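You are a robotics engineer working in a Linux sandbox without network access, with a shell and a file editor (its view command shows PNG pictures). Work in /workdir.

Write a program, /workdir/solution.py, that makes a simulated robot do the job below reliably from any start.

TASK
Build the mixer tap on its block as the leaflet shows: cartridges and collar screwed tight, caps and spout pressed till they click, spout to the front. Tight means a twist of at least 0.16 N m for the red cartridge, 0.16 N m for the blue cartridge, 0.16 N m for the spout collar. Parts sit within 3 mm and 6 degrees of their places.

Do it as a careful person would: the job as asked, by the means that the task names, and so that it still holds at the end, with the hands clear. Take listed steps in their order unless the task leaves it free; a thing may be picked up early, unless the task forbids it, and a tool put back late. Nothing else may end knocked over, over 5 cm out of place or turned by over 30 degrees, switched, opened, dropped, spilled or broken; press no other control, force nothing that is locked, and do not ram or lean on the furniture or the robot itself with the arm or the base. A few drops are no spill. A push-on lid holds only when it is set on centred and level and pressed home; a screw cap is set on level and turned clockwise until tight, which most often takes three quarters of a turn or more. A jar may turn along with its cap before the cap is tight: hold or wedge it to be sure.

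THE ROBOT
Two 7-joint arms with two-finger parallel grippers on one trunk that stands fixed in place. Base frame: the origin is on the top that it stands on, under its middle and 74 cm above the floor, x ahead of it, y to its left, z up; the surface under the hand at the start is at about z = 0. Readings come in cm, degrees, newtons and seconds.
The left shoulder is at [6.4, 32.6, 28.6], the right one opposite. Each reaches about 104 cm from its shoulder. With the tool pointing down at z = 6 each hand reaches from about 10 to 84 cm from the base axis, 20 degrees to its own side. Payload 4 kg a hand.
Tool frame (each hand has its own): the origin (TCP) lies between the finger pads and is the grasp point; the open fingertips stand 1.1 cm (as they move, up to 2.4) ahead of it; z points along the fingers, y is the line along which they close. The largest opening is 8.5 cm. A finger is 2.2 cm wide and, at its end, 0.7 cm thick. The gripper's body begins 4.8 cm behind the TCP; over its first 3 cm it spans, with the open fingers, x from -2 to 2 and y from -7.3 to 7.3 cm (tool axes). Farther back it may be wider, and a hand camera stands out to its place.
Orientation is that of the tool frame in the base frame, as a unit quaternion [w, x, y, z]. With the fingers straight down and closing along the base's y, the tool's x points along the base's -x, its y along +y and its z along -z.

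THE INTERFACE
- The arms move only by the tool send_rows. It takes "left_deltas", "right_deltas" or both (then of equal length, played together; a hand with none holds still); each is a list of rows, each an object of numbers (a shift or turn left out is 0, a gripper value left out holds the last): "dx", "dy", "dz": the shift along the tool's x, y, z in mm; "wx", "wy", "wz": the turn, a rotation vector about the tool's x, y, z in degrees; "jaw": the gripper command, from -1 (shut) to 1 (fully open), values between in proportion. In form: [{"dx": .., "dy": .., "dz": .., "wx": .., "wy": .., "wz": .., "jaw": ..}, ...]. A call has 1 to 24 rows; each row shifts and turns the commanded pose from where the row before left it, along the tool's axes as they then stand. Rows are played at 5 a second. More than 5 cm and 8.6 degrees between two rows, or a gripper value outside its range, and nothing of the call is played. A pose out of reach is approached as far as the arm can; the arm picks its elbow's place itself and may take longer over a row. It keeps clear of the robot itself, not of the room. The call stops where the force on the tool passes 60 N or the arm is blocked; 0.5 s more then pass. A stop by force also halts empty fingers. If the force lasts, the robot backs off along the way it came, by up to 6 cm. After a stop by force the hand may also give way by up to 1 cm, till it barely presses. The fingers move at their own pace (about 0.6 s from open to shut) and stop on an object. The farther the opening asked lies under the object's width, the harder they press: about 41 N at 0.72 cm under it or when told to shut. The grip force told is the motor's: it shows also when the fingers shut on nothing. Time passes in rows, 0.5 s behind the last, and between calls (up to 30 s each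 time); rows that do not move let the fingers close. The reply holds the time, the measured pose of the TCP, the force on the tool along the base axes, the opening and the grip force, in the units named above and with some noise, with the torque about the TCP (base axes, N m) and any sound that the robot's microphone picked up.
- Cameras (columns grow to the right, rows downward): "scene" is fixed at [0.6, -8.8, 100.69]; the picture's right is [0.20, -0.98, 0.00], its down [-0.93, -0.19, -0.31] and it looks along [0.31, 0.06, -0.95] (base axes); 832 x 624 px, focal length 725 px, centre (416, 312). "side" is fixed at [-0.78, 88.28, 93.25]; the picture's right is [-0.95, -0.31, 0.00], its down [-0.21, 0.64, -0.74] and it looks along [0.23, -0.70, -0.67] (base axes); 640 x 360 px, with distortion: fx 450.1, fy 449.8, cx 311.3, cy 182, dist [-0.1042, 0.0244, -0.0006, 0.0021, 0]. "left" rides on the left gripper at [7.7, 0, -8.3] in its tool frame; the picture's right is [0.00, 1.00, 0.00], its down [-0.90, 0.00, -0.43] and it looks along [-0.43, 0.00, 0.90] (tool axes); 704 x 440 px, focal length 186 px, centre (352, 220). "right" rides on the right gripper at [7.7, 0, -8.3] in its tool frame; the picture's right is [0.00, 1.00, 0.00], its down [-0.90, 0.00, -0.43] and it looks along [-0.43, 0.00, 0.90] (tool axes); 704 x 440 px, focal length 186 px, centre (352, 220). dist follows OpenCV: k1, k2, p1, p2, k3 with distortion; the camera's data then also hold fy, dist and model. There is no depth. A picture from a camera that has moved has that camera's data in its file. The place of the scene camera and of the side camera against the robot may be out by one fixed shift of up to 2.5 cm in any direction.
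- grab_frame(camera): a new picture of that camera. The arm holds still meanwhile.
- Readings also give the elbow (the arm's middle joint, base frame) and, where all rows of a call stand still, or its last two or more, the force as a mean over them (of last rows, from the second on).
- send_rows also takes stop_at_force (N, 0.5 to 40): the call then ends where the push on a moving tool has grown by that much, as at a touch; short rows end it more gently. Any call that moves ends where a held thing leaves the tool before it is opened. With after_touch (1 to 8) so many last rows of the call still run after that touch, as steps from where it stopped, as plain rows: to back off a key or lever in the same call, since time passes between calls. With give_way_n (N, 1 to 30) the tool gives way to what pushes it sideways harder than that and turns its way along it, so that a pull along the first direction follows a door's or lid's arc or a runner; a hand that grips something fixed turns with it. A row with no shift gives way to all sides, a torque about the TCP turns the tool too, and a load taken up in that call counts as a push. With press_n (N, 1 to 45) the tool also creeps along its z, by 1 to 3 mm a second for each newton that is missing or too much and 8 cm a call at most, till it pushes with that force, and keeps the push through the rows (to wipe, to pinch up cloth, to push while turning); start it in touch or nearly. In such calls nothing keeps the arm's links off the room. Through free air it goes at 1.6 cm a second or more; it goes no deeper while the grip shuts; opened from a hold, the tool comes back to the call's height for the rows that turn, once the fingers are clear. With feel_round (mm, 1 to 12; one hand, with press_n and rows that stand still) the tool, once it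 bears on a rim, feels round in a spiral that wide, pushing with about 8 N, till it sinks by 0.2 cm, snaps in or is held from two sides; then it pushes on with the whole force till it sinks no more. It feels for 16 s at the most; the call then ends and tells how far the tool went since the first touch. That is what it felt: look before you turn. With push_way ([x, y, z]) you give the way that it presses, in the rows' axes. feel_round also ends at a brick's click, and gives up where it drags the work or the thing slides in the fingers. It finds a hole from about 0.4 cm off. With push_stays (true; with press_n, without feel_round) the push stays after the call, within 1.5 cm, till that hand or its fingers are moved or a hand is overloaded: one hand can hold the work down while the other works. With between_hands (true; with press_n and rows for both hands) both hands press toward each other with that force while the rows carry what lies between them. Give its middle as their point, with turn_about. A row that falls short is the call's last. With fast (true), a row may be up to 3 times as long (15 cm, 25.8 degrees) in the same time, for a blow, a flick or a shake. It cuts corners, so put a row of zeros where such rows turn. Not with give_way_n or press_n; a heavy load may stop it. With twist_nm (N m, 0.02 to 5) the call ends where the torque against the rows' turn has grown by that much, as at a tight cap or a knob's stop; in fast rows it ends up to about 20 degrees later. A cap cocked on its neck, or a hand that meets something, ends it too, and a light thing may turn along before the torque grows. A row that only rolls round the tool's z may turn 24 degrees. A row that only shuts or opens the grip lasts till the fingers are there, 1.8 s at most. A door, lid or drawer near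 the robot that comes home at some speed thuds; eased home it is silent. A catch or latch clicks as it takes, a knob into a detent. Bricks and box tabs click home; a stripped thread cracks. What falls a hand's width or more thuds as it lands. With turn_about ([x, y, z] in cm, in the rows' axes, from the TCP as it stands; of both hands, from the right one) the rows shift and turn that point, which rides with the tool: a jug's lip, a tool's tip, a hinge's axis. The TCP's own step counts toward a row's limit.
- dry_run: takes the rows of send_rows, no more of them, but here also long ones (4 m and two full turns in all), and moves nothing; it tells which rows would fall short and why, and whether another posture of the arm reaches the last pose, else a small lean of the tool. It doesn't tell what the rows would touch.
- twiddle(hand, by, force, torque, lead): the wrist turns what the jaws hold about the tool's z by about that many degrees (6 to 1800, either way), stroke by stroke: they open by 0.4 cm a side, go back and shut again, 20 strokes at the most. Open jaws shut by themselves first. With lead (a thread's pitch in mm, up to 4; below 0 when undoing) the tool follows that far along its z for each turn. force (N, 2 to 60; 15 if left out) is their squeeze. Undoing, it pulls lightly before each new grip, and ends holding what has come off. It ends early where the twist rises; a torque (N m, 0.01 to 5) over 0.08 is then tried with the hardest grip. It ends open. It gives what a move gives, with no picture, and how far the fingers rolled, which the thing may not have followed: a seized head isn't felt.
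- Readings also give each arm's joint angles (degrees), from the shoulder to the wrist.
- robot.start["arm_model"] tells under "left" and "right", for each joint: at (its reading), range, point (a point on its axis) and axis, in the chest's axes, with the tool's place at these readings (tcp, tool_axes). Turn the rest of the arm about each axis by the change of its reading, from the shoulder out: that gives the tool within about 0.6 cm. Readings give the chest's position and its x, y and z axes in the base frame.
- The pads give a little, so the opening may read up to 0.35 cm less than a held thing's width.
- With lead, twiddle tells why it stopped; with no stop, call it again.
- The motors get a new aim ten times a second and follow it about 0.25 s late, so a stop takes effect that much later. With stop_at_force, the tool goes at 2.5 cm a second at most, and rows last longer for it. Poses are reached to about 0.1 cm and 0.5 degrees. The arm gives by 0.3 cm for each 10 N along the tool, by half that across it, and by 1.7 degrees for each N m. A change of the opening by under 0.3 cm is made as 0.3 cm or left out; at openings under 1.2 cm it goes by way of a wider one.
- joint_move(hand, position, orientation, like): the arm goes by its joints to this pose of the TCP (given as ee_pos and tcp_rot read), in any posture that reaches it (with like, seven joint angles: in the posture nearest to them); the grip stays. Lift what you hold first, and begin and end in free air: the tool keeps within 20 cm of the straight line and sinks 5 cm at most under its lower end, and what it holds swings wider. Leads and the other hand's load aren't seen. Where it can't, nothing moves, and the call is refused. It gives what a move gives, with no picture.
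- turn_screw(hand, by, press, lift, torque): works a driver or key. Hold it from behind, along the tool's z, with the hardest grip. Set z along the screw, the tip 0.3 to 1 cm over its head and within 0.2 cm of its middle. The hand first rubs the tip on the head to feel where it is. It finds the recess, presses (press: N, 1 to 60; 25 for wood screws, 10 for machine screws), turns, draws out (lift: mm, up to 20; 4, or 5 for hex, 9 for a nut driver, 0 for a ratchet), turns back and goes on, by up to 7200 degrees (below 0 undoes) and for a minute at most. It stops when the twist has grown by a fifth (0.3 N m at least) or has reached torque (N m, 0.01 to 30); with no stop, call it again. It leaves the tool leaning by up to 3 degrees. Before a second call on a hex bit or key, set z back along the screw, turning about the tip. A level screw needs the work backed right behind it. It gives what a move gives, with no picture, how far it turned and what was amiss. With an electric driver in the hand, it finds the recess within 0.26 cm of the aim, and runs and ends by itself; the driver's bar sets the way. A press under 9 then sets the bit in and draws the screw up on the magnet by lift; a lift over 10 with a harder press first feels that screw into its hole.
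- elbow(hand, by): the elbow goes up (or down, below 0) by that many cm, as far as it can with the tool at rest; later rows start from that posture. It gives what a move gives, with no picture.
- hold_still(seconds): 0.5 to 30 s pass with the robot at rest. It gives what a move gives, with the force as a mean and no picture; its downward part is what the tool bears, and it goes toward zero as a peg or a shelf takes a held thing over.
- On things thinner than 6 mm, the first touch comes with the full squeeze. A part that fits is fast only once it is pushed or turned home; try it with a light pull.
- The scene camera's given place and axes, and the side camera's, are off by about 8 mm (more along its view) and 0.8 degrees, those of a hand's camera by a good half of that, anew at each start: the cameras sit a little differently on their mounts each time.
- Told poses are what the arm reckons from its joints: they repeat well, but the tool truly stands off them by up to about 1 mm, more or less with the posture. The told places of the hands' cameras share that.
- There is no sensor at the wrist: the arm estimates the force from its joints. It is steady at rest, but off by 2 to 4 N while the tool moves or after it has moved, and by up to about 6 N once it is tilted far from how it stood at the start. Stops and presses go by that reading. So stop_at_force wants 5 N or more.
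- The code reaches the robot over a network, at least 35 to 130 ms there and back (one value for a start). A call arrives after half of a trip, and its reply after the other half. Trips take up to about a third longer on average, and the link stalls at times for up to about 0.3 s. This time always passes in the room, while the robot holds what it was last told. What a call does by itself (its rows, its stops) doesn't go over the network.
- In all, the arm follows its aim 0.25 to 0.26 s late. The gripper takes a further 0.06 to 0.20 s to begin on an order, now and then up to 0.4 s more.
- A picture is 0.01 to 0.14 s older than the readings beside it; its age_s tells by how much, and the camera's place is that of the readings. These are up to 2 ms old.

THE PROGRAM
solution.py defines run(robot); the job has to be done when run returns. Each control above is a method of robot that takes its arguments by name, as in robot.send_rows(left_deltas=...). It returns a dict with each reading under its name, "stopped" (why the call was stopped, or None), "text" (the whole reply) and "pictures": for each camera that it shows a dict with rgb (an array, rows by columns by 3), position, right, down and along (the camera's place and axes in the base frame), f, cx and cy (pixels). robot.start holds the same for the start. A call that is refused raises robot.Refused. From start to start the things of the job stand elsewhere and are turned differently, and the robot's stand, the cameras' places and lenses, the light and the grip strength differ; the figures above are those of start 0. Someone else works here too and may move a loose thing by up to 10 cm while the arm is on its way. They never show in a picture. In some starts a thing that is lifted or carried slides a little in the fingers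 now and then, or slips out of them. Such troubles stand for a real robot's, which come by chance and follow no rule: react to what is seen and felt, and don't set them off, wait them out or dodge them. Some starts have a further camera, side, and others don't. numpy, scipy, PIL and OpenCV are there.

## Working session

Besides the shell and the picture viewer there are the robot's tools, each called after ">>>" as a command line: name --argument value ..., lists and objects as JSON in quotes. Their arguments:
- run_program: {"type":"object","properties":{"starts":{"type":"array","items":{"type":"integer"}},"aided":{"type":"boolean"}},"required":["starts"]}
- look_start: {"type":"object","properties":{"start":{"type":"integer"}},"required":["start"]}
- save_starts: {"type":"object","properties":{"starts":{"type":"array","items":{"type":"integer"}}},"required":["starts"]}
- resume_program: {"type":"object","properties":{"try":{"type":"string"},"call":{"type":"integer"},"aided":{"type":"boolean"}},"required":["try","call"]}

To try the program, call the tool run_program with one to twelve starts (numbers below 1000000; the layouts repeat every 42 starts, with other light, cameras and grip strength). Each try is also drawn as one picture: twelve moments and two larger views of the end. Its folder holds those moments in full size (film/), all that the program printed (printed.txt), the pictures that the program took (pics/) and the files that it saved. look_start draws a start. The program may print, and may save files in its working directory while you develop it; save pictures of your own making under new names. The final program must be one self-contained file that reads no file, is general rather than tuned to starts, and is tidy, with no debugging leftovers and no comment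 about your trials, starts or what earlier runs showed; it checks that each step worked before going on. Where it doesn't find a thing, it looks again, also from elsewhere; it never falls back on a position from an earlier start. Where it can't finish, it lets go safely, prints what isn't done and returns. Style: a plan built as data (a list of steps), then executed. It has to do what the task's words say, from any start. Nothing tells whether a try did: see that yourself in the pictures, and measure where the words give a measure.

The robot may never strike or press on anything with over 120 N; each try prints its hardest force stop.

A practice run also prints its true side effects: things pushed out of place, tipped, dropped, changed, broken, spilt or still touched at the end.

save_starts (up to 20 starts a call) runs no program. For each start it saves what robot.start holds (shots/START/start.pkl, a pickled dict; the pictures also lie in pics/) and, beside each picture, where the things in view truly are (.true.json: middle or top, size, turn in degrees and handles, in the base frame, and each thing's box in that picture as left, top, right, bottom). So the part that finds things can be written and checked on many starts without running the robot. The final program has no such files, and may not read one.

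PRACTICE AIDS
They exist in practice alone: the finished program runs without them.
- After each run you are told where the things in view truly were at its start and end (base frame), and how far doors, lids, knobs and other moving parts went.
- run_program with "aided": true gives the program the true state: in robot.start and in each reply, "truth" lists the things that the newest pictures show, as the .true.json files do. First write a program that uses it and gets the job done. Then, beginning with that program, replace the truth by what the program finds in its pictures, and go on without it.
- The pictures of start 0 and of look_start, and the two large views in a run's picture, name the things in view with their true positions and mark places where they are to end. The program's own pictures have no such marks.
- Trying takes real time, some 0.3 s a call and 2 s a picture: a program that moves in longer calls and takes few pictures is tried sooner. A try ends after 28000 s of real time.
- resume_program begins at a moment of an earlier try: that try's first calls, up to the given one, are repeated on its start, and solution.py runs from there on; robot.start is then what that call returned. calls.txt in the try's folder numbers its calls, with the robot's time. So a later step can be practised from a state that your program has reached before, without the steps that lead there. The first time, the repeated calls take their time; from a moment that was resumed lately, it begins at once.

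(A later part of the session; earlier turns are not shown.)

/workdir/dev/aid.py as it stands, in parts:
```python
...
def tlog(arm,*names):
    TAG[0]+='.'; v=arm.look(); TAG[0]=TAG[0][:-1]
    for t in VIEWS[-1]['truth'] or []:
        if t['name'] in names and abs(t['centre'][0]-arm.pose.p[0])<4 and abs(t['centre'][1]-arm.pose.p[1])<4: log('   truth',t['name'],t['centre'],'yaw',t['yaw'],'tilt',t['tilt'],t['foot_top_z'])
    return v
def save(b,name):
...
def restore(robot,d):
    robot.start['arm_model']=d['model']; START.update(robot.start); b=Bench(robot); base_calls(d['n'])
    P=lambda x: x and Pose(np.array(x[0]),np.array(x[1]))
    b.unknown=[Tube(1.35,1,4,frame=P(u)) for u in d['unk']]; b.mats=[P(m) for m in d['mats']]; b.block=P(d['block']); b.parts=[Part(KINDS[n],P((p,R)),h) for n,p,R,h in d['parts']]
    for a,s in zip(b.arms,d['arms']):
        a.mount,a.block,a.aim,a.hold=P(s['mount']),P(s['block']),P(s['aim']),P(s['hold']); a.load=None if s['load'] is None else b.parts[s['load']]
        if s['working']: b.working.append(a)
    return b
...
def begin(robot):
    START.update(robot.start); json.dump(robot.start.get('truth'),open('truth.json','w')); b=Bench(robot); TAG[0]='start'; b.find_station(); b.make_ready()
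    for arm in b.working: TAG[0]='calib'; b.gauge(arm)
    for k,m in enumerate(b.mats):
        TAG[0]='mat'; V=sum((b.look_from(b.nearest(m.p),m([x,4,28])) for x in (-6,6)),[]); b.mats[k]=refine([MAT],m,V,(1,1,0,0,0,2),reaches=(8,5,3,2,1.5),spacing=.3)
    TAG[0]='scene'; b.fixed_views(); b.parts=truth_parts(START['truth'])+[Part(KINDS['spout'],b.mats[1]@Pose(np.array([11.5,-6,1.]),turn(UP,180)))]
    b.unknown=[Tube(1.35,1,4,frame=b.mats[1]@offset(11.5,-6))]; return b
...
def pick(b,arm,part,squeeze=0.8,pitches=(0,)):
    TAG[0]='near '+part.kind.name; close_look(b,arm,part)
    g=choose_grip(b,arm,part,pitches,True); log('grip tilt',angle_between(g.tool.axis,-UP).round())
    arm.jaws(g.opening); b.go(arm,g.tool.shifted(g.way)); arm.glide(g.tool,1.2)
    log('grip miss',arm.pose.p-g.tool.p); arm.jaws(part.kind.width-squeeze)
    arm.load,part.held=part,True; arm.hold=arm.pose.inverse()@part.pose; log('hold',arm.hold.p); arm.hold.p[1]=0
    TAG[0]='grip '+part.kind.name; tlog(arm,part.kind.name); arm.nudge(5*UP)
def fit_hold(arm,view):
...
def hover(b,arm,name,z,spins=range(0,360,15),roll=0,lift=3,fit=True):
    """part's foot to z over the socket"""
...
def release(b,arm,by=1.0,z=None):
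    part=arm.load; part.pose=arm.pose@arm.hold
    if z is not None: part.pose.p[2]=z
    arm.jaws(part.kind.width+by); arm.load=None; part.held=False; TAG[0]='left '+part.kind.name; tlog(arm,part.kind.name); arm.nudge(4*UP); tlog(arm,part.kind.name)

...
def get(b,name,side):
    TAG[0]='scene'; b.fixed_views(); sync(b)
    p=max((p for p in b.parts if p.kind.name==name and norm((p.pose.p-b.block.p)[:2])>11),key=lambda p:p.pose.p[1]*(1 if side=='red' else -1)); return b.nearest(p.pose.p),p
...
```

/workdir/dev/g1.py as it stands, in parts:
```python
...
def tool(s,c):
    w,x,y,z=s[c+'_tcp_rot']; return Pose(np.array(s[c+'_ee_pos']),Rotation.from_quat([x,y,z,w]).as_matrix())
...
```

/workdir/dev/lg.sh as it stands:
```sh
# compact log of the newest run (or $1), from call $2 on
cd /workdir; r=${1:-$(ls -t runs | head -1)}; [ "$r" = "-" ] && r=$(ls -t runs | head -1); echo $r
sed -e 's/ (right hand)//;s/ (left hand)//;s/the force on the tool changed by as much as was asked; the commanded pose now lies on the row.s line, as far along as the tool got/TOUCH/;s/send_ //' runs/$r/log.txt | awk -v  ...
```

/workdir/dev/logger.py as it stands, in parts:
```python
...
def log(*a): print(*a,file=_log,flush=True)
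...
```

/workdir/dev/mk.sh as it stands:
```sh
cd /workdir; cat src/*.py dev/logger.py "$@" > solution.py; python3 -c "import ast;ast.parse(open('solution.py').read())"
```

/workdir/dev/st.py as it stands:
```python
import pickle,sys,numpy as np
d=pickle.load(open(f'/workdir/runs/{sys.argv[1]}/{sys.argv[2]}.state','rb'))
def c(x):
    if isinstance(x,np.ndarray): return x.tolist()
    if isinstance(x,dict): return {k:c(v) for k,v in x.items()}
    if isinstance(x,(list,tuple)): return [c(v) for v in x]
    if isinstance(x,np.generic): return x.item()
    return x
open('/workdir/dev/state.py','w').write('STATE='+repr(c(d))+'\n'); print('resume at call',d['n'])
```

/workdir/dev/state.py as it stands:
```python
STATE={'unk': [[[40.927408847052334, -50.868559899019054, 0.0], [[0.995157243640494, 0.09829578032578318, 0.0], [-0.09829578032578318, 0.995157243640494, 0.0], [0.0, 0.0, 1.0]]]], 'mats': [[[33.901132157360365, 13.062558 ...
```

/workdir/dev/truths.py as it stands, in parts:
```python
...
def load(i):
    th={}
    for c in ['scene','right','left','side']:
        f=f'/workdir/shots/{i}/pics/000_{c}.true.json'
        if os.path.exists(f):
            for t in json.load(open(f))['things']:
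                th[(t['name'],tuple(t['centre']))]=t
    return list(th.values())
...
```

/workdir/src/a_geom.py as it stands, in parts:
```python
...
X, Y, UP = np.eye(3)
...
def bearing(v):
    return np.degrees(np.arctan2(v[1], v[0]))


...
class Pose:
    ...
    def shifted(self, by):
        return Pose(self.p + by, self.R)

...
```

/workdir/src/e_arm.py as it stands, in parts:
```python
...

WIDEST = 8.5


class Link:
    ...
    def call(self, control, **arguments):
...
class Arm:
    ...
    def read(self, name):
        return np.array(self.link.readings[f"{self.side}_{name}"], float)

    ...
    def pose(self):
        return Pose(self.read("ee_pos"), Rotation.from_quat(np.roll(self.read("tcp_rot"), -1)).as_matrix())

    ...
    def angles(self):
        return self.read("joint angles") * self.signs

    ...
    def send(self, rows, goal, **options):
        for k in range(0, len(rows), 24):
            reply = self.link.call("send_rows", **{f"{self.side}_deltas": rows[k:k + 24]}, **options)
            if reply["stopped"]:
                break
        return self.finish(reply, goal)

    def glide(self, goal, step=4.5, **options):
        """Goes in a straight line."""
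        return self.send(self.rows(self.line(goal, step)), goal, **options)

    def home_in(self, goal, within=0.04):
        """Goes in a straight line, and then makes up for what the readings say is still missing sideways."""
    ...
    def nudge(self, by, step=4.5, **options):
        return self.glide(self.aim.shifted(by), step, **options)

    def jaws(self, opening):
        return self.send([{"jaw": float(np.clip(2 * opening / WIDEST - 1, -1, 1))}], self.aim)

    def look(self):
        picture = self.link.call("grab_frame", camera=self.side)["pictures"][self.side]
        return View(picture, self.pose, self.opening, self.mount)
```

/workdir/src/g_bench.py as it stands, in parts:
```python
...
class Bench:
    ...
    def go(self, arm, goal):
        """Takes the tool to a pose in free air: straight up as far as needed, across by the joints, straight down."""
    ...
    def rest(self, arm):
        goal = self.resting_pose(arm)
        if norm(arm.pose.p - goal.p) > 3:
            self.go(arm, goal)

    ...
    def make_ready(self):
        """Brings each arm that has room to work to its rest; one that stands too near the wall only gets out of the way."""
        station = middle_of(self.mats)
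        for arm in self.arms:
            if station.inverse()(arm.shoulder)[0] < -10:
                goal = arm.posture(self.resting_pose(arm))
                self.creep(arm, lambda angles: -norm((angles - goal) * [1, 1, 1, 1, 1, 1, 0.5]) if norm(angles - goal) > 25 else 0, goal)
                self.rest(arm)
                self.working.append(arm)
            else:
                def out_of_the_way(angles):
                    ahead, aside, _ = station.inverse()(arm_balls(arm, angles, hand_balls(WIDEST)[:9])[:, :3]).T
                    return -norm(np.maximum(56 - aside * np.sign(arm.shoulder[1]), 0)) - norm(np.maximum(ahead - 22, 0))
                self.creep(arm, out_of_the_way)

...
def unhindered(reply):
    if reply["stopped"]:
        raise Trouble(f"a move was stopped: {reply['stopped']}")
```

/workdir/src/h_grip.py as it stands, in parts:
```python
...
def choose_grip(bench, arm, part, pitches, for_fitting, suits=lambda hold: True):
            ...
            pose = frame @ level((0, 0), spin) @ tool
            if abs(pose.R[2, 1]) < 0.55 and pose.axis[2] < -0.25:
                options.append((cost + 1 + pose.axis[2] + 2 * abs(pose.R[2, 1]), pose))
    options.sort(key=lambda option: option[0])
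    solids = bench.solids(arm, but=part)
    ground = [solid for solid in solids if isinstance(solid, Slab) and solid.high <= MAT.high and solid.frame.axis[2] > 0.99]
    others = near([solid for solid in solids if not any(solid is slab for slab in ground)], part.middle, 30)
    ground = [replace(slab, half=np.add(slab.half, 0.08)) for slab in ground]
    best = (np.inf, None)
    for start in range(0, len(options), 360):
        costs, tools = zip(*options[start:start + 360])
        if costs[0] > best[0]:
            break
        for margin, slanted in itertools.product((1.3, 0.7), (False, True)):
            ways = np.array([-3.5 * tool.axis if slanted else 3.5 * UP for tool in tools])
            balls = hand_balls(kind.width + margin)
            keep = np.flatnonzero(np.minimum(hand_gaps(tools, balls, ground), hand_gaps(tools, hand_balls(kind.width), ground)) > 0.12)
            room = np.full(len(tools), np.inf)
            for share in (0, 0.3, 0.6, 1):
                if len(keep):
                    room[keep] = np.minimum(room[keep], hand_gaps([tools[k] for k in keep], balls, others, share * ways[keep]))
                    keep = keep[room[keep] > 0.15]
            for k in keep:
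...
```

>>> resume_program --try "015_start2" --call 170 --aided true

```text
start 2: the program ran to its end; ended at 297 s after 3 calls; force stops 0; side effects: mixer body is still touched; picture: runs/016_start2/film.png
truly, at the start (base frame, cm): mixer body middle [30.2, -19.6, 3.6], turned -15.0 degrees; inlet filter middle [31.3, 13.0, 1.6], turned -100.0 degrees; valve seal middle [19.1, 24.3, 0.5], turned -35.0 degrees; chrome shroud middle [33.3, 18.1, 3.8], turned -96.0 degrees; cross handle middle [38.2, 8.3, 1.9], turned -92.0 degrees; inlet filter middle [43.5, -45.9, 1.6], turned 153.0 degrees; valve seal middle [22.9, -42.8, 1.5], turned 176.0 degrees; chrome shroud middle [44.8, -38.8, 3.8], turned -16.0 degrees; cross handle middle [36.0, -45.1, 1.9], turned -21.0 degrees; spout seal middle [22.3, 6.7, 1.5], turned -138.0 degrees; spout bush middle [25.1, 13.3, 1.8], turned 41.0 degrees; red cartridge middle [30.2, 7.7, 4.0], turned 88.0 degrees; red index cap middle [23.0, 18.9, 1.7], turned 88.0 degrees; blue cartridge middle [27.5, -38.3, 4.0], turned 82.0 degrees; blue index cap middle [18.5, -48.1, 1.7], turned 82.0 degrees; spout collar middle [45.0, 17.2, 2.0], turned 88.0 degrees
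truly, at the end (base frame, cm): mixer body middle [30.2, -19.6, 3.6], turned -15.0 degrees; valve seal middle [21.4, -17.3, 5.7], turned -74.0 degrees; chrome shroud middle [38.2, 14.8, 3.8], turned -96.0 degrees; cross handle middle [38.2, 8.3, 1.9], turned -92.0 degrees; inlet filter middle [38.9, -21.9, 4.6], turned 132.0 degrees; valve seal middle [38.8, -21.9, 5.7], turned -159.0 degrees; chrome shroud middle [44.8, -38.8, 3.8], turned -16.0 degrees; cross handle middle [36.0, -45.1, 1.9], turned -21.0 degrees; spout seal middle [22.3, 6.7, 1.5], turned -138.0 degrees; spout bush middle [25.1, 13.4, 1.8], turned 41.0 degrees; red cartridge middle [30.3, 7.7, 4.0], turned 95.0 degrees; red index cap middle [23.0, 18.9, 1.7], turned 88.0 degrees; blue cartridge middle [27.5, -38.3, 4.0], turned 82.0 degrees; blue index cap middle [18.5, -48.1, 1.7], turned 82.0 degrees; spout collar middle [45.0, 17.2, 2.0], turned 88.0 degrees; swan-neck spout middle [35.4, -51.0, 9.6], turned -98.0 degrees
t: 296.9
left_ee_pos: [21.31, -17.4, 9.59]
left_tcp_rot: [0.0, 0.981, 0.193, -0.001]
left_contact_force: [1.3, -0.2, 0.6]
left_torque: [0.0, 0.12, 0.05]
left_opening: 2.28
left_grasp_force: 0.1
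left_joint angles: [66.9, 42.4, -10.1, 86.2, 8.4, 52.2, -101.8]
left_elbow: [17.61, 7.19, 59.68]
right_ee_pos: [24.38, -59.19, 24.03]
right_tcp_rot: [0.001, 0.887, -0.461, 0.0]
right_contact_force: [-0.9, 0.7, -0.8]
right_torque: [0.04, -0.14, 0.13]
right_opening: 2.65
right_grasp_force: 0.0
right_joint angles: [-50.7, 6.1, 4.8, 113.3, -0.5, 60.5, 0.9]
right_elbow: [8.42, -36.8, 70.4]
left joints allow a turn about the tool's z of: [320.0, -110.0]
chest position: [0.0, -0.01, 28.6]
chest axes: [[1.0, 0.0, 0.0], [0.0, 1.0, 0.0], [0.0, 0.0, 1.0]]
stopped in row 3 (left hand): the torque grew by the amount asked; the commanded pose is now the measured one
```

```bash
cd /workdir; sh dev/lg.sh | cut -c1-250
```

```text
016_start2
[ -73.9   41.7    2.1   86.4   -1.9   52.1 -141.5]
171 l {'press_n': 6, 'twist_nm': 0.25} t 294.9 [21.51, -17.39, 9.58] F [0.4, -1.9, 6.1] Tz -0.07 o 2.23 0 
   q7 -121.4 [0.35, 0.09, -0.07]
172 l {'press_n': 6, 'twist_nm': 0.25} t 296.9 [21.31, -17.4, 9.59] F [1.3, -0.2, 0.6] Tz 0.05 o 2.28 0 stopped in row 3: the torque grew by the amount asked
   q7 -101.8 [0.0, 0.12, 0.05]
173 pic screw. 205_left.png
```

```bash
cd /workdir; sh dev/lg.sh 015_start2 154 | cut -c1-170 | head -16; ls runs/016_start2 runs/016_start2/pics | head -20
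```

```text
015_start2
154 l  t 267.7 [31.27, 14.99, 6.03] F [-2.5, -0.8, 1.9] Tz 0.09 o 4.44 0 
155 l  t 268.9 [31.21, 15.05, 11.08] F [-0.2, -0.8, -0.9] Tz 0.12 o 4.44 0 
156 l joint  t 270.2 [30.19, 7.72, 11.01] F [-0.8, 0.3, -0.6] Tz 0.04 o 4.44 0 q [ 46  23  -1 121   1  36   5] 
157 l  t 271.1 [30.24, 7.77, 7.94] F [0.7, -2.1, 0.6] Tz 0.07 o 4.44 0 
158 l  t 272.3 [30.26, 7.74, 4.41] F [-1.9, -0.5, 2.1] Tz 0.11 o 4.44 0 
grip miss [ 0.02  0.01 -0.06]
159 l  t 274.0 [30.25, 7.75, 4.41] F [-1.7, -0.3, 2.2] Tz 0.11 o 3.04 24 
hold [0.01 0.04 3.41]
160 pic grip red cartridge. 187_left.png
   truth red cartridge [30.3, 7.7, 4.0] yaw 89.0 tilt 0 [1.0, 6.9]
161 l  t 275.3 [30.19, 7.78, 9.48] F [-0.6, 0.8, -2.9] Tz -0.05 o 3.04 23 
162 r  t 276.4 [39.04, -21.8, 21.4] F [-0.7, 0.7, -1.2] Tz 0.15 o 2.65 0 
163 r joint  t 280.5 [24.32, -59.24, 24.0] F [-1.4, 1.1, -1.5] Tz 0.0 o 2.65 0 q [-51   6   5 113   0  60   1] 
164 l  t 281.6 [30.23, 7.77, 14.56] F [-2.2, 0.0, -1.3] Tz 0.07 o 3.04 23 
165 l joint  t 289.8 [21.49, -17.31, 14.43] F [0.5, 0.6, 0.2] Tz 0.14 o 3.04 23 q [  74   38    2   83   -2   59 -141] 
runs/016_start2:
calls.txt
film
film.png
log.txt
pics
printed.txt
solution.py
views.pkl

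runs/016_start2/pics:
202_left.json
202_left.png
205_left.json
205_left.png
```

View /workdir/runs/016_start2/film.png

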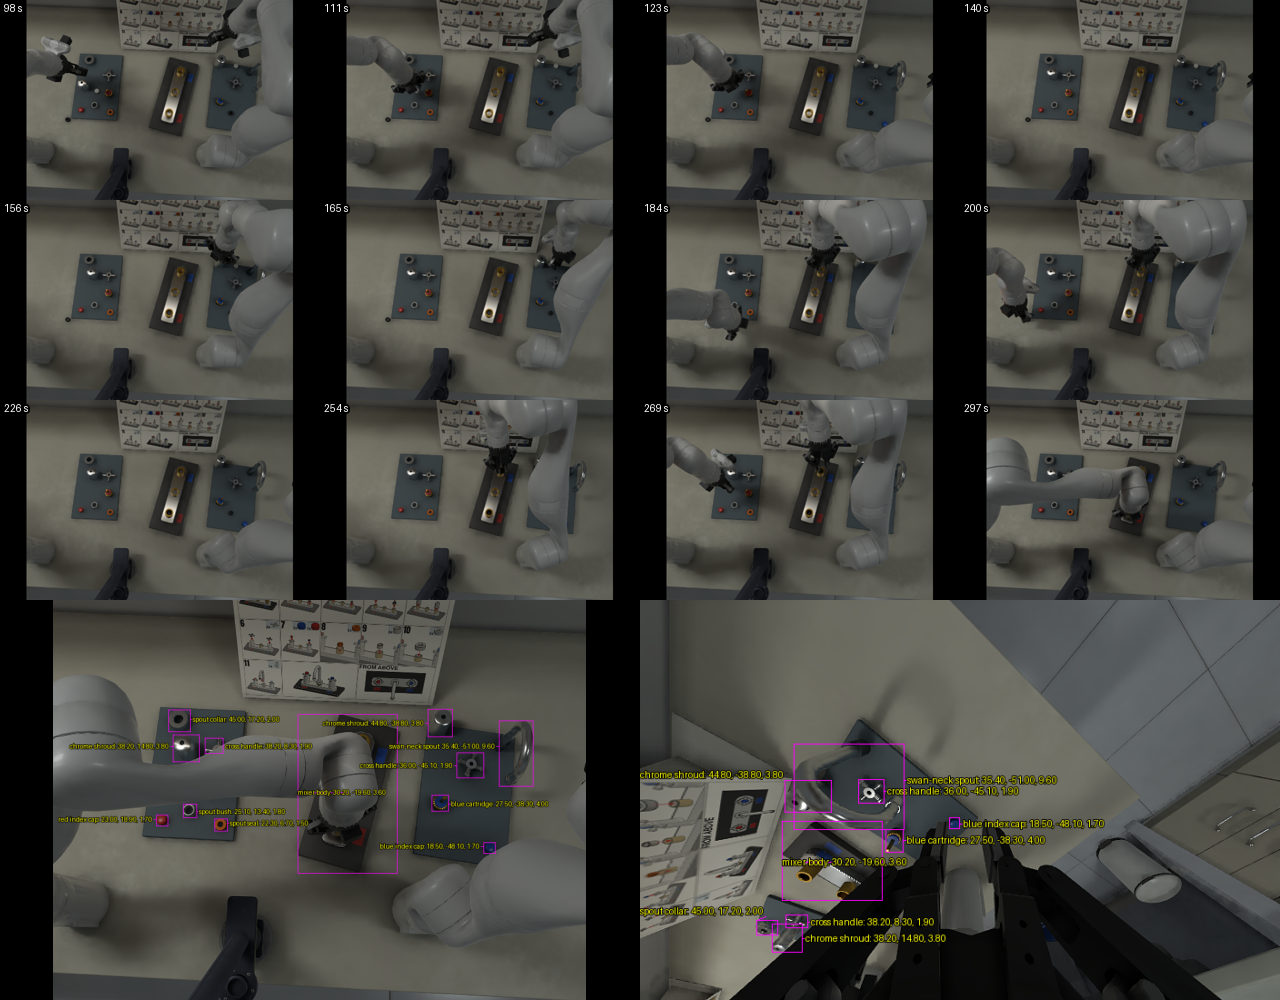

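```bash
cd /workdir; python3 dev/st.py 014_start2 ready; python3 - <<'E'
s=open('dev/aid.py').read()
s=s.replace("""TAG[0]='grip '+part.kind.name; tlog(arm,part.kind.name); arm.nudge(5*UP)""","""TAG[0]='grip '+part.kind.name; tlog(arm,part.kind.name); o=arm.opening; arm.nudge(5*UP,1.5)
    if arm.opening<o-.15: log('LOST'); arm.load=None; part.held=False; pick(b,arm,part,squeeze,pitches)""")
s+='''
def turn_log(arm,name,n,step=8,per=3,**o):
    for k in range(n):
        if arm.angles[6]>160-step*per:
            arm.jaws(arm.load.kind.width+.8); a=arm.angles[6]; arm.send([{'wz':-22}]*int((a+140)/22),None); arm.jaws(arm.load.kind.width-.8); tlog(arm,name)
        r=arm.send([{'wz':step}]*per,None,**o)
        if r['stopped']: break
    tlog(arm,name)
'''
open('dev/aid.py','w').write(s)
E
cat > dev/x.py <<'E'
def run(robot):
    b=restore(robot,STATE)
    for name,z in (('inlet filter',4),('valve seal',5.2)):
        for side in ('red',):
            arm,p=get(b,name,side); pick(b,arm,p,.3,range(-30,31,10)); T=hover(b,arm,side,7.2-p.kind.band[0]+.1); arm.home_in(T); release(b,arm,.7,z)
    arm,p=get(b,'red cartridge','red'); pick(b,arm,p); T=hover(b,arm,'red',7.0,roll=-140); log('MARK')
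    arm.nudge(-2*UP,.2,stop_at_force=7); tlog(arm,'red cartridge')
    turn_log(arm,'red cartridge',40,press_n=6,twist_nm=.25); release(b,arm); save(b,'screwed')
E
sh dev/mk.sh dev/aid.py dev/state.py dev/x.py
```

```text
resume at call 43
```

>>> resume_program --try "014_start2" --call 43 --aided true

```text
start 2: the program ran to its end; ended at 259 s after 113 calls; force stops 0; side effects: none; picture: runs/017_start2/film.png
truly, at the start (base frame, cm): mixer body middle [30.2, -19.6, 3.6], turned -15.0 degrees; inlet filter middle [31.3, 13.0, 1.6], turned -100.0 degrees; valve seal middle [19.1, 24.3, 0.5], turned -35.0 degrees; chrome shroud middle [33.3, 18.1, 3.8], turned -96.0 degrees; cross handle middle [38.2, 8.3, 1.9], turned -92.0 degrees; inlet filter middle [43.5, -45.9, 1.6], turned 153.0 degrees; valve seal middle [22.9, -42.8, 1.5], turned 176.0 degrees; chrome shroud middle [44.8, -38.8, 3.8], turned -16.0 degrees; cross handle middle [36.0, -45.1, 1.9], turned -21.0 degrees; spout seal middle [22.3, 6.7, 1.5], turned -138.0 degrees; spout bush middle [25.1, 13.3, 1.8], turned 41.0 degrees; red cartridge middle [30.2, 7.7, 4.0], turned 88.0 degrees; red index cap middle [23.0, 18.9, 1.7], turned 88.0 degrees; blue cartridge middle [27.5, -38.3, 4.0], turned 82.0 degrees; blue index cap middle [18.5, -48.1, 1.7], turned 82.0 degrees; spout collar middle [45.0, 17.2, 2.0], turned 88.0 degrees
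truly, at the end (base frame, cm): mixer body middle [30.2, -19.6, 3.6], turned -15.0 degrees; chrome shroud middle [38.2, 14.8, 3.8], turned -96.0 degrees; cross handle middle [38.2, 8.3, 1.9], turned -92.0 degrees; inlet filter middle [43.5, -45.9, 1.6], turned 153.0 degrees; valve seal middle [22.9, -42.8, 1.5], turned 176.0 degrees; chrome shroud middle [44.8, -38.8, 3.8], turned -16.0 degrees; cross handle middle [36.0, -45.1, 1.9], turned -21.0 degrees; spout seal middle [22.3, 6.7, 1.5], turned -138.0 degrees; spout bush middle [25.1, 13.3, 1.8], turned 41.0 degrees; red cartridge middle [21.5, -17.3, 9.4], turned -91.0 degrees; red index cap middle [23.0, 18.9, 1.7], turned 88.0 degrees; blue cartridge middle [27.5, -38.3, 4.0], turned 82.0 degrees; blue index cap middle [18.5, -48.1, 1.7], turned 82.0 degrees; spout collar middle [45.0, 17.2, 2.0], turned 88.0 degrees; swan-neck spout middle [35.5, -51.0, 9.6], turned -98.0 degrees; spout board middle [30.2, -44.2, 2.0], turned -98.0 degrees
```

```bash
cd /workdir; sh dev/lg.sh | grep LOST;  sh dev/lg.sh | sed -n '/MARK/,$p' | sed "s/{'press_n': 6, 'twist_nm': 0.25}//" | cut -c1-250
```

```text
MARK
114 l {'stop_at_force': 7} t 203.1 [21.53, -17.17, 10.2] F [-1.0, -1.0, 1.6] Tz 0.23 o 3.04 25 stopped in row 6: TOUCH
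115 pic over red cartridge. 138_left.png
   truth red cartridge [21.5, -17.3, 9.7] yaw -147.0 tilt 0 [6.8, 12.7]
116 l  t 204.5 [21.56, -17.19, 10.19] F [-1.3, 2.1, 7.7] Tz 0.08 o 3.04 25 
117 l  t 205.8 [21.58, -17.22, 10.18] F [-0.7, 2.1, 6.0] Tz 0.16 o 3.04 25 
118 l  t 207.1 [21.57, -17.26, 10.16] F [1.9, -0.3, 2.4] Tz 0.19 o 3.04 26 
119 l  t 208.3 [21.56, -17.29, 10.15] F [-0.6, -0.6, 4.6] Tz 0.07 o 3.04 25 
120 l  t 209.6 [21.53, -17.31, 10.14] F [-2.8, 0.4, 5.9] Tz 0.06 o 2.99 25 
121 l  t 210.8 [21.52, -17.33, 10.13] F [-2.5, -0.5, 6.7] Tz 0.16 o 2.99 25 
122 l  t 212.1 [21.48, -17.33, 10.12] F [-1.8, -1.1, 6.4] Tz -0.03 o 2.99 25 
123 l  t 213.7 [21.45, -17.32, 10.12] F [-2.9, 0.2, 4.8] Tz 0.18 o 2.99 25 
124 l  t 215.0 [21.43, -17.29, 10.11] F [-1.8, 2.2, 4.9] Tz -0.02 o 2.99 25 
125 l  t 216.7 [21.41, -17.26, 10.09] F [-1.8, -0.4, 4.8] Tz -0.05 o 2.99 25 
126 l  t 217.9 [21.41, -17.23, 10.08] F [-2.0, 0.6, 4.4] Tz 0.07 o 2.99 26 
127 l  t 219.2 [21.43, -17.21, 10.07] F [-3.1, 4.4, 4.6] Tz 0.16 o 2.99 25 
128 l  t 220.4 [21.47, -17.22, 10.05] F [-3.7, 2.5, 4.2] Tz -0.04 o 2.99 26 
129 l  t 221.7 [21.5, -17.21, 10.04] F [-0.5, 1.8, 5.3] Tz 0.09 o 2.99 25 
130 l  t 223.1 [21.49, -17.21, 10.03] F [-0.4, -0.8, -0.5] Tz 0.05 o 3.91 0 
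131 l  t 227.7 [21.51, -17.19, 9.65] F [1.0, 0.5, 0.8] Tz 0.17 o 3.91 0 
132 l  t 229.4 [21.54, -17.23, 9.78] F [0.0, 0.5, 0.6] Tz 0.06 o 3.04 23 
133 pic over red cartridge. 158_left.png
   truth red cartridge [21.5, -17.3, 9.6] yaw -121.0 tilt 0 [6.6, 12.5]
134 l  t 230.8 [21.54, -17.24, 9.76] F [-0.8, -3.0, 6.0] Tz -0.02 o 3.04 23 
135 l  t 232.0 [21.53, -17.24, 9.75] F [-0.7, -0.8, 5.4] Tz 0.06 o 3.04 23 
136 l  t 233.3 [21.52, -17.26, 9.74] F [-1.6, -0.3, 4.4] Tz 0.2 o 3.04 23 
137 l  t 234.6 [21.51, -17.26, 9.73] F [-0.4, 0.2, 6.2] Tz 0.0 o 3.04 23 
138 l  t 236.2 [21.5, -17.27, 9.7] F [-2.7, -1.9, 6.5] Tz 0.12 o 3.04 23 
139 l  t 237.5 [21.49, -17.27, 9.69] F [0.1, 1.0, 5.2] Tz 0.17 o 3.04 22 
140 l  t 238.7 [21.48, -17.26, 9.68] F [-3.3, 1.3, 6.6] Tz 0.18 o 3.04 23 
141 l  t 239.9 [21.48, -17.26, 9.66] F [0.7, -0.2, 4.4] Tz -0.08 o 3.04 23 
142 l  t 241.7 [21.48, -17.24, 9.65] F [-0.6, -2.5, 5.7] Tz 0.11 o 3.04 22 
143 l  t 243.1 [21.5, -17.24, 9.65] F [-0.7, 4.2, 6.8] Tz 0.27 o 3.04 22 
144 l  t 244.5 [21.5, -17.24, 9.65] F [-0.2, 1.8, 0.5] Tz 0.23 o 3.91 0 
145 l  t 249.1 [21.5, -17.22, 9.32] F [0.5, -0.3, -1.8] Tz 0.29 o 3.91 0 
146 l  t 250.8 [21.53, -17.21, 9.52] F [0.5, 1.9, 2.2] Tz 0.22 o 3.04 23 
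147 pic over red cartridge. 174_left.png
   truth red cartridge [21.5, -17.3, 9.5] yaw -3.0 tilt 0 [6.5, 12.4]
148 l  t 252.2 [21.54, -17.22, 9.52] F [-2.4, 1.2, 8.8] Tz 0.28 o 3.04 23 
149 l  t 253.5 [21.54, -17.24, 9.52] F [-1.5, -3.0, 5.6] Tz 0.13 o 3.04 24 
150 l  t 255.2 [21.53, -17.25, 9.52] F [-2.2, 0.6, 6.6] Tz 0.01 o 3.04 23 
151 l  t 256.5 [21.53, -17.26, 9.52] F [-0.2, -0.9, 0.0] Tz 0.08 o 3.04 24 stopped in row 3: the torque grew by the amount asked
152 pic over red cartridge. 179_left.png
   truth red cartridge [21.5, -17.3, 9.4] yaw -91.0 tilt 0 [6.5, 12.4]
153 l  t 257.6 [21.52, -17.26, 9.51] F [-0.4, -0.5, -0.5] Tz 0.08 o 4.16 0 
154 pic left red cartridge. 181_left.png
   truth red cartridge [21.5, -17.3, 9.4] yaw -91.0 tilt 0 [6.5, 12.4]
155 l  t 258.6 [21.52, -17.29, 13.5] F [-0.6, -1.5, 0.1] Tz 0.14 o 4.16 0 
156 pic left red cartridge. 183_left.png
   truth red cartridge [21.5, -17.3, 9.4] yaw -91.0 tilt 0 [6.5, 12.4]
SAVED screwed after call 156
```

```bash
cd /workdir; python3 dev/st.py 017_start2 screwed; cat > dev/x.py <<'E'
def run(robot):
    b=restore(robot,STATE); arm=b.arms[0]; TAG[0]='screw'
    arm.nudge(-3.7*UP); arm.jaws(0); tlog(arm,'red cartridge')
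    arm.load=[p for p in b.parts if p.kind.name=='red cartridge'][0]
    for k in range(22):
        r=arm.send([{'wz':3 if k<20 else -10},{},{},{}],None); T=arm.look(); t=[t for t in VIEWS[-1]['truth'] if t['name']=='red cartridge'][0]; log('   yaw',t['yaw'],'tool',bearing(arm.pose.R[:,0]).round(1),t['foot_top_z'][0],r['left_torque'][2])
E
sh dev/mk.sh dev/aid.py dev/state.py dev/x.py
```

```text
resume at call 156
```

>>> resume_program --try "017_start2" --call 156 --aided true

```text
start 2: the program ran to its end; ended at 300 s after 47 calls; force stops 0; side effects: mixer valve0 is still touched; picture: runs/018_start2/film.png
truly, at the start (base frame, cm): mixer body middle [30.2, -19.6, 3.6], turned -15.0 degrees; inlet filter middle [31.3, 13.0, 1.6], turned -100.0 degrees; valve seal middle [19.1, 24.3, 0.5], turned -35.0 degrees; chrome shroud middle [33.3, 18.1, 3.8], turned -96.0 degrees; cross handle middle [38.2, 8.3, 1.9], turned -92.0 degrees; inlet filter middle [43.5, -45.9, 1.6], turned 153.0 degrees; valve seal middle [22.9, -42.8, 1.5], turned 176.0 degrees; chrome shroud middle [44.8, -38.8, 3.8], turned -16.0 degrees; cross handle middle [36.0, -45.1, 1.9], turned -21.0 degrees; spout seal middle [22.3, 6.7, 1.5], turned -138.0 degrees; spout bush middle [25.1, 13.3, 1.8], turned 41.0 degrees; red cartridge middle [30.2, 7.7, 4.0], turned 88.0 degrees; red index cap middle [23.0, 18.9, 1.7], turned 88.0 degrees; blue cartridge middle [27.5, -38.3, 4.0], turned 82.0 degrees; blue index cap middle [18.5, -48.1, 1.7], turned 82.0 degrees; spout collar middle [45.0, 17.2, 2.0], turned 88.0 degrees
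truly, at the end (base frame, cm): mixer body middle [30.2, -19.6, 3.6], turned -15.0 degrees; chrome shroud middle [38.2, 14.8, 3.8], turned -96.0 degrees; cross handle middle [38.2, 8.3, 1.9], turned -92.0 degrees; inlet filter middle [43.5, -45.9, 1.6], turned 153.0 degrees; valve seal middle [22.9, -42.8, 1.5], turned 176.0 degrees; chrome shroud middle [44.8, -38.8, 3.8], turned -16.0 degrees; cross handle middle [36.0, -45.1, 1.9], turned -21.0 degrees; spout seal middle [22.3, 6.7, 1.5], turned -138.0 degrees; spout bush middle [25.1, 13.3, 1.8], turned 41.0 degrees; red cartridge middle [21.5, -17.3, 9.6], turned -96.0 degrees; red index cap middle [23.0, 18.9, 1.7], turned 88.0 degrees; blue cartridge middle [27.5, -38.3, 4.0], turned 82.0 degrees; blue index cap middle [18.5, -48.1, 1.7], turned 82.0 degrees; spout collar middle [45.0, 17.2, 2.0], turned 88.0 degrees; swan-neck spout middle [35.5, -51.0, 9.6], turned -98.0 degrees; spout board middle [30.2, -44.2, 2.0], turned -98.0 degrees
```

```bash
cd /workdir; sh dev/lg.sh | head -5;  sh dev/lg.sh | grep "   yaw\|crack\|sound\|stopped" | cut -c1-200
```

```text
018_start2
157 l  t 263.6 [21.52, -17.3, 9.84] F [-1.0, -0.5, 1.0] Tz 0.19 o 4.12 0 
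158 l  t 264.7 [21.51, -17.31, 9.77] F [-1.2, 0.1, 0.7] Tz 0.19 o 3.04 39 
159 pic screw. 188_left.png
   truth red cartridge [21.5, -17.3, 9.6] yaw -56.0 tilt 0 [6.7, 12.6]
   yaw -59.0 tool -10.4 6.7 0.18
   yaw -62.0 tool -13.4 6.7 0.16
   yaw -65.0 tool -16.3 6.7 0.12
   yaw -68.0 tool -19.5 6.7 0.09
   yaw -71.0 tool -22.5 6.7 0.13
   yaw -74.0 tool -25.3 6.7 0.11
   yaw -77.0 tool -28.4 6.7 0.13
   yaw -80.0 tool -31.4 6.7 0.05
   yaw -83.0 tool -34.3 6.7 -0.03
   yaw -86.0 tool -37.3 6.7 0.06
   yaw -89.0 tool -40.3 6.7 0.1
   yaw -92.0 tool -43.3 6.7 0.15
   yaw -95.0 tool -46.4 6.7 0.21
   yaw -98.0 tool -49.4 6.7 0.15
   yaw -101.0 tool -52.4 6.7 0.08
   yaw -104.0 tool -55.3 6.7 0.1
   yaw -107.0 tool -58.5 6.7 0.13
   yaw -110.0 tool -61.4 6.7 0.02
   yaw -113.0 tool -64.5 6.7 0.29
   yaw -116.0 tool -67.3 6.7 0.24
   yaw -106.0 tool -57.5 6.7 0.02
   yaw -96.0 tool -47.6 6.7 -0.11
```

```bash
cd /workdir; cat > dev/x.py <<'E'
def tyaw(arm,name):
    TAG[0]='y'; arm.look(); t=[t for t in VIEWS[-1]['truth'] if t['name']==name][0]; return t['yaw'],t['foot_top_z'][0]
def run(robot):
    b=begin(robot)
    for name,z in (('inlet filter',4),('valve seal',5.2)):
        for side in ('red','blue'):
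            arm,p=get(b,name,side); pick(b,arm,p,.3,range(-30,31,10)); T=hover(b,arm,side,7.2-p.kind.band[0]+.1); arm.home_in(T); release(b,arm,.7,z)
    log('MARK')
    arm,p=get(b,'red cartridge','red'); pick(b,arm,p); T=hover(b,arm,'red',7.0,roll=-140)
    arm.nudge(-2*UP,.2,stop_at_force=7); tlog(arm,'red cartridge')
    turn_log(arm,'red cartridge',12,per=9,press_n=6,twist_nm=.3); arm.jaws(0)
    if arm.angles[6]>100: arm.jaws(4.2); arm.send([{'wz':-8}]*12,None); arm.jaws(0)
    for k in range(16):
        r=arm.send([{'wz':3},{},{},{}],None); log('   yaw',tyaw(arm,'red cartridge'),'tool',bearing(arm.pose.R[:,0]).round(1),r[arm.side+'_torque'][2])
    release(b,arm,z=6.4)
    arm,p=get(b,'blue cartridge','blue'); pick(b,arm,p); T=hover(b,arm,'blue',7.0,roll=-40)
    arm.nudge(-2*UP,.2,stop_at_force=7); tlog(arm,'blue cartridge')
    for k in range(3):
        r=b.link.call('twiddle',hand=arm.side,by=900,torque=.3,lead=1.5); arm.aim=arm.pose; tlog(arm,'blue cartridge')
        if 'twist' in r['text'] or 'torque ' in r['text']: break
    release(b,arm,z=6.4); log('MARK2')
    arm,p=get(b,'chrome shroud','blue'); pick(b,arm,p); T=hover(b,arm,'blue',12.3,lift=1); arm.nudge(-9*UP,.5,stop_at_force=7); tlog(arm,p.kind.name); release(b,arm); arm.nudge(3*UP)
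    arm,p=get(b,'cross handle','blue'); pick(b,arm,p); T=hover(b,arm,'blue',12.4,(0,90,180,270),lift=2); arm.home_in(T.shifted(.2*UP)); arm.nudge(-3*UP,.2,stop_at_force=7); tlog(arm,p.kind.name)
    arm.send([{}]*6,None,press_n=20); tlog(arm,p.kind.name); release(b,arm); top=p.pose.p[2]+1.8
    arm,p=get(b,'blue index cap','blue'); pick(b,arm,p); T=hover(b,arm,'blue',top+.2,lift=2); arm.home_in(T.shifted(.2*UP)); arm.nudge(-3*UP,.2,stop_at_force=7); tlog(arm,p.kind.name)
    for f in (10,20,30): arm.send([{}]*6,None,press_n=f); tlog(arm,p.kind.name)
    release(b,arm); log('MARK3')
    for name,z in (('spout seal',4),('spout bush',5)):
        arm,p=get(b,name,'red'); pick(b,arm,p,.3,range(-30,31,10)); T=hover(b,arm,'spout',6.6-p.kind.band[0]+.1); arm.home_in(T); release(b,arm,.7,z)
    arm,p=get(b,'spout collar','red'); pick(b,arm,p); T=hover(b,arm,'spout',6.8,roll=-100)
    arm.nudge(-2*UP,.2,stop_at_force=7); tlog(arm,p.kind.name)
    r=b.link.call('twiddle',hand=arm.side,by=900,torque=.3,lead=1.5); arm.aim=arm.pose; tlog(arm,p.kind.name); release(b,arm); log('MARK4')
    arm,p=get(b,'spout','blue'); pick(b,arm,p); tlog(arm,'swan-neck spout'); T=hover(b,arm,'spout',8.3,(-90,),lift=2); arm.nudge(-6*UP,.3,stop_at_force=7); tlog(arm,'swan-neck spout')
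    for f in (10,20,30,40): arm.send([{}]*6,None,press_n=f); tlog(arm,'swan-neck spout')
    release(b,arm); arm.nudge(6*UP); b.rest(arm)
E
sed -i "s/abs(t\['centre'\]\[0\]-arm.pose.p\[0\])<4 and abs(t\['centre'\]\[1\]-arm.pose.p\[1\])<4/norm(np.array(t['centre'][:2])-arm.pose.p[:2])<(7 if 'swan' in t['name'] else 4)/" dev/aid.py
sh dev/mk.sh dev/aid.py dev/x.py
```

```text
(no output)
```

>>> run_program --starts '[13]' --aided true

```text
start 13: the program crashed; ended at 264 s after 151 calls; force stops 1, the hardest at 73 N; side effects: none; picture: runs/019_start13/film.png
truly, at the start (base frame, cm): mixer body middle [25.5, -5.9, 3.6], turned 146.0 degrees; inlet filter middle [17.6, 16.6, 1.6], turned -32.0 degrees; valve seal middle [26.0, 23.9, 1.5], turned -86.0 degrees; chrome shroud middle [34.5, 21.7, 3.8], turned 175.0 degrees; cross handle middle [42.0, 22.8, 1.9], turned 27.0 degrees; inlet filter middle [23.1, -38.5, 1.6], turned -101.0 degrees; valve seal middle [42.9, -22.8, 0.5], turned -141.0 degrees; chrome shroud middle [32.4, -38.2, 3.8], turned -70.0 degrees; cross handle middle [46.1, -37.7, 1.9], turned -6.0 degrees; spout seal middle [34.2, 34.0, 1.5], turned 41.0 degrees; spout bush middle [41.9, 16.2, 1.8], turned -68.0 degrees; red cartridge middle [27.7, 19.5, 4.0], turned 92.0 degrees; red index cap middle [20.3, 27.8, 1.7], turned 133.0 degrees; blue cartridge middle [31.5, -32.1, 4.0], turned 91.0 degrees; blue index cap middle [24.2, -43.3, 1.7], turned 91.0 degrees; spout collar middle [41.9, 30.0, 2.0], turned 92.0 degrees
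truly, at the end (base frame, cm): mixer body middle [25.5, -5.9, 3.6], turned 146.0 degrees; inlet filter middle [17.4, 16.8, 1.6], turned -32.0 degrees; valve seal middle [32.9, -11.0, 4.5], turned -77.0 degrees; chrome shroud middle [25.2, 9.6, 2.1], turned 4.0 degrees; cross handle middle [42.0, 22.8, 1.9], turned 27.0 degrees; inlet filter middle [18.0, -0.8, 4.7], turned -29.0 degrees; valve seal middle [18.1, -0.8, 5.8], turned -91.0 degrees; chrome shroud middle [32.4, -38.2, 3.8], turned -70.0 degrees; cross handle middle [46.1, -37.7, 1.9], turned -6.0 degrees; spout seal middle [34.2, 34.0, 1.5], turned 41.0 degrees; spout bush middle [41.9, 16.2, 1.8], turned -68.0 degrees; red cartridge middle [24.2, 18.2, 2.2], turned 123.0 degrees; red index cap middle [20.3, 27.8, 1.7], turned 133.0 degrees; blue cartridge middle [31.5, -32.1, 4.0], turned 91.0 degrees; blue index cap middle [24.2, -43.3, 1.7], turned 91.0 degrees; spout collar middle [41.9, 30.0, 2.0], turned 92.0 degrees
Traceback (most recent call last):
  File "solution.py", line 1155, in run
    arm,p=get(b,'red cartridge','red'); pick(b,arm,p); T=hover(b,arm,'red',7.0,roll=-140)
                                        ~~~~^^^^^^^^^
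  File "solution.py", line 1101, in pick
    g=choose_grip(b,arm,part,pitches,True); log('grip tilt',angle_between(g.tool.axis,-UP).round())
                                                                          ^^^^^^
AttributeError: 'NoneType' object has no attribute 'tool'
```

```bash
cd /workdir; sh dev/lg.sh | grep LOST;  sh dev/lg.sh | sed -n '/MARK/,$p' | grep -v "^[0-9]* pic\|^[0-9]* [lr] joint\|^[0-9]* [lr]  t .* [0-9]* $\|grip tilt\|^hold" | cut -c1-330
```

```text
MARK
close red cartridge moved [0.03 0.03 0.  ] agree 0.01
```

```bash
cd /workdir; sh dev/lg.sh - 43 | head -40 | cut -c1-220;  sh dev/lg.sh | grep "sync\|stopped\|thud\|miss\|in hand\|close"| cut -c1-250
```

```text
019_start13
43 l  t 99.4 [22.84, 10.83, 11.04] F [-0.5, 0.5, 0.3] Tz 0.06 o 8.52 0 
44 l joint  t 101.3 [33.05, 21.63, 10.96] F [0.7, -0.4, -0.1] Tz 0.05 o 8.52 0 q [ 31  15  -2 138  28  22 101] 
45 l  t 102.1 [32.99, 21.61, 8.42] F [-0.8, -0.1, 1.4] Tz 0.05 o 8.52 0 
46 pic near inlet filter 059_left.png
close inlet filter moved [-0.05 -0.03  0.  ] agree 0.62
grip tilt 10.0
47 l  t 105.1 [32.99, 21.58, 8.5] F [1.9, 0.5, -0.3] Tz -0.01 o 3.36 20 
48 l  t 105.8 [33.08, 21.61, 12.62] F [0.4, 2.2, -2.0] Tz 0.05 o 3.33 34 
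49 l joint  t 112.0 [17.84, 16.26, 12.57] F [1.9, 0.7, -1.2] Tz 0.08 o 3.33 34 q [ 54  12   0 135   0  42  -1] 
50 l  t 113.8 [17.93, 16.02, 8.45] F [2.1, -0.4, 30.3] Tz 0.17 o 3.36 35 
51 l  t 114.7 [17.9, 16.05, 8.47] F [-0.7, 1.1, 5.8] Tz 0.1 o 3.33 21 stopped in row 3: the force on the tool passed its limit at 73 N (the readings are from after the stop)
grip miss [ 0.1  -0.21  4.41]
52 l  t 115.5 [17.89, 16.03, 8.47] F [0.4, 1.2, 6.6] Tz 0.13 o 3.33 34 
hold [ 0.7  -0.03  7.46]
53 pic grip inlet filter. 068_left.png
   truth inlet filter [17.4, 16.7, 1.6] yaw -32.0 tilt 0 [1.0, 2.2]
54 l  t 117.0 [17.87, 16.03, 13.43] F [-0.6, 3.0, -0.9] Tz 0.0 o 3.33 34 
55 r joint  t 123.7 [24.37, -59.22, 23.96] F [1.8, 0.7, -1.0] Tz 0.03 o 8.52 0 q [-51   6   5 113  -1  60   1] 
56 l  t 124.9 [17.92, 16.02, 18.45] F [0.4, 1.2, -1.3] Tz -0.08 o 3.33 34 
57 l joint  t 128.3 [33.22, -11.53, 18.44] F [0.0, 2.6, -0.5] Tz 0.17 o 3.33 34 q [58 42 -1 68  0 80 -4] 
58 l  t 129.1 [33.25, -11.47, 17.27] F [-0.2, 1.9, 0.0] Tz 0.13 o 3.33 34 
59 pic over inlet filter. 075_left.png
in hand [0.72 0.   7.46] was [0.7  0.   7.46] tilt 0.0 agree -0.02
socket off [0.02 0.02 0.  ]
60 l  t 129.9 [33.3, -11.49, 15.04] F [-0.7, 3.1, 0.0] Tz 0.0 o 3.33 34 
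61 l  t 130.7 [33.24, -11.49, 14.69] F [-0.8, 4.0, 7.0] Tz 0.0 o 3.33 35 
62 l  t 131.9 [33.24, -11.48, 14.69] F [0.0, 3.6, 0.6] Tz -0.01 o 3.33 34 
63 pic left inlet filter. 080_left.png
64 l  t 132.7 [33.26, -11.49, 18.34] F [0.6, 1.6, -1.9] Tz 0.08 o 3.33 34 
65 pic left inlet filter. 082_left.png
66 pic scene 083_scene.png
sync red cartridge [27.7 19.5  1. ] [24.1 17.9 -0.5]
67 r joint  t 141.7 [21.19, -49.31, 4.58] F [1.3, -0.5, 0.7] Tz 0.14 o 8.52 0 q [-71  31  -2 139 -33  26 160] 
68 pic near inlet filter 086_right.png
69 l joint  t 147.5 [24.33, 59.2, 23.99] F [0.5, 2.5, 0.1] Tz -0.06 o 3.33 34 q [-55   6   1 113   0  61   1] 
70 r  t 148.7 [21.14, -49.29, 17.11] F [0.9, -0.5, 0.5] Tz -0.03 o 8.52 0 
71 r joint  t 151.8 [32.71, -37.38, 17.06] F [0.2, 0.2, 0.5] Tz -0.16 o 8.52 0 q [-15  10  -3 125  -2  50 154] 
72 r  t 152.7 [32.67, -37.42, 10.03] F [1.1, -0.6, 1.3] Tz -0.09 o 8.52 0 
73 pic near inlet filter 092_right.png
close inlet filter moved [-0.05 -0.03  0.  ] agree 0.62
51 l  t 114.7 [17.9, 16.05, 8.47] F [-0.7, 1.1, 5.8] Tz 0.1 o 3.33 21 stopped in row 3: the force on the tool passed its limit at 73 N (the readings are from after the stop)
grip miss [ 0.1  -0.21  4.41]
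in hand [0.72 0.   7.46] was [0.7  0.   7.46] tilt 0.0 agree -0.02
sync red cartridge [27.7 19.5  1. ] [24.1 17.9 -0.5]
close inlet filter moved [-0.01 -0.05  0.  ] agree 0.58
grip miss [-0.08  0.02 -0.01]
in hand [0.99 0.01 2.84] was [1.02 0.   2.84] tilt 0.2 agree 0.3
sync chrome shroud [34.5 21.7  1. ] [24.3 17.4  2.1]
close valve seal moved [0.01 0.03 0.  ] agree 0.58
grip miss [-0.06  0.02 -0.03]
in hand [ 0.77 -0.    2.75] was [0.82 0.   2.75] tilt 0.1 agree 0.45
sync valve seal [ 32.92 -10.98   5.2 ] [ 32.9 -11.    4. ]
sync chrome shroud [24.3 17.4  2.1] [25.2  9.6 -0.8]
close valve seal moved [ 0.09 -0.02  0.  ] agree 0.61
grip miss [-0.01  0.01 -0.06]
in hand [-0.08 -0.    2.73] was [0.02 0.   2.73] tilt 0.1 agree 0.3
close red cartridge moved [0.03 0.03 0.  ] agree 0.01
```

```bash
cd /workdir; python3 - <<'E'
s=open('src/h_grip.py').read()
s=s.replace("ways = np.array([-3.5 * tool.axis if slanted else 3.5 * UP for tool in tools])","ways = clear_by * np.array([-tool.axis if slanted else UP for tool in tools])")
s=s.replace("    best = (np.inf, None)\n","    best, clear_by = (np.inf, None), max(3.5, kind.height - kind.band[0] + 1.8)\n")
open('src/h_grip.py','w').write(s)
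s=open('src/g_bench.py').read()
s=s.replace("""                self.rest(arm)
                self.working.append(arm)""","""                self.rest(arm)
                arm.jaws(NARROW)
                self.working.append(arm)""")
open('src/g_bench.py','w').write(s)
s=open('src/e_arm.py').read()
s=s.replace("WIDEST = 8.5\n","WIDEST, NARROW = 8.5, 1.5\n")
open('src/e_arm.py','w').write(s)
s=open('dev/aid.py').read()
s=s.replace("arm.jaws(g.opening); b.go(arm,g.tool.shifted(g.way)); arm.glide(g.tool,1.2)","b.go(arm,g.tool.shifted(g.way)); arm.jaws(g.opening); unhindered(arm.glide(g.tool,1.2))")
s=s.replace("tlog(arm,part.kind.name); arm.nudge(4*UP); tlog(arm,part.kind.name)","arm.nudge(max(4,part.kind.height-part.kind.band[0]+1.8)*UP); arm.jaws(NARROW); tlog(arm,part.kind.name,'swan-neck spout')")
open('dev/aid.py','w').write(s)
E
sh dev/mk.sh dev/aid.py dev/x.py
```

```text
(no output)
```

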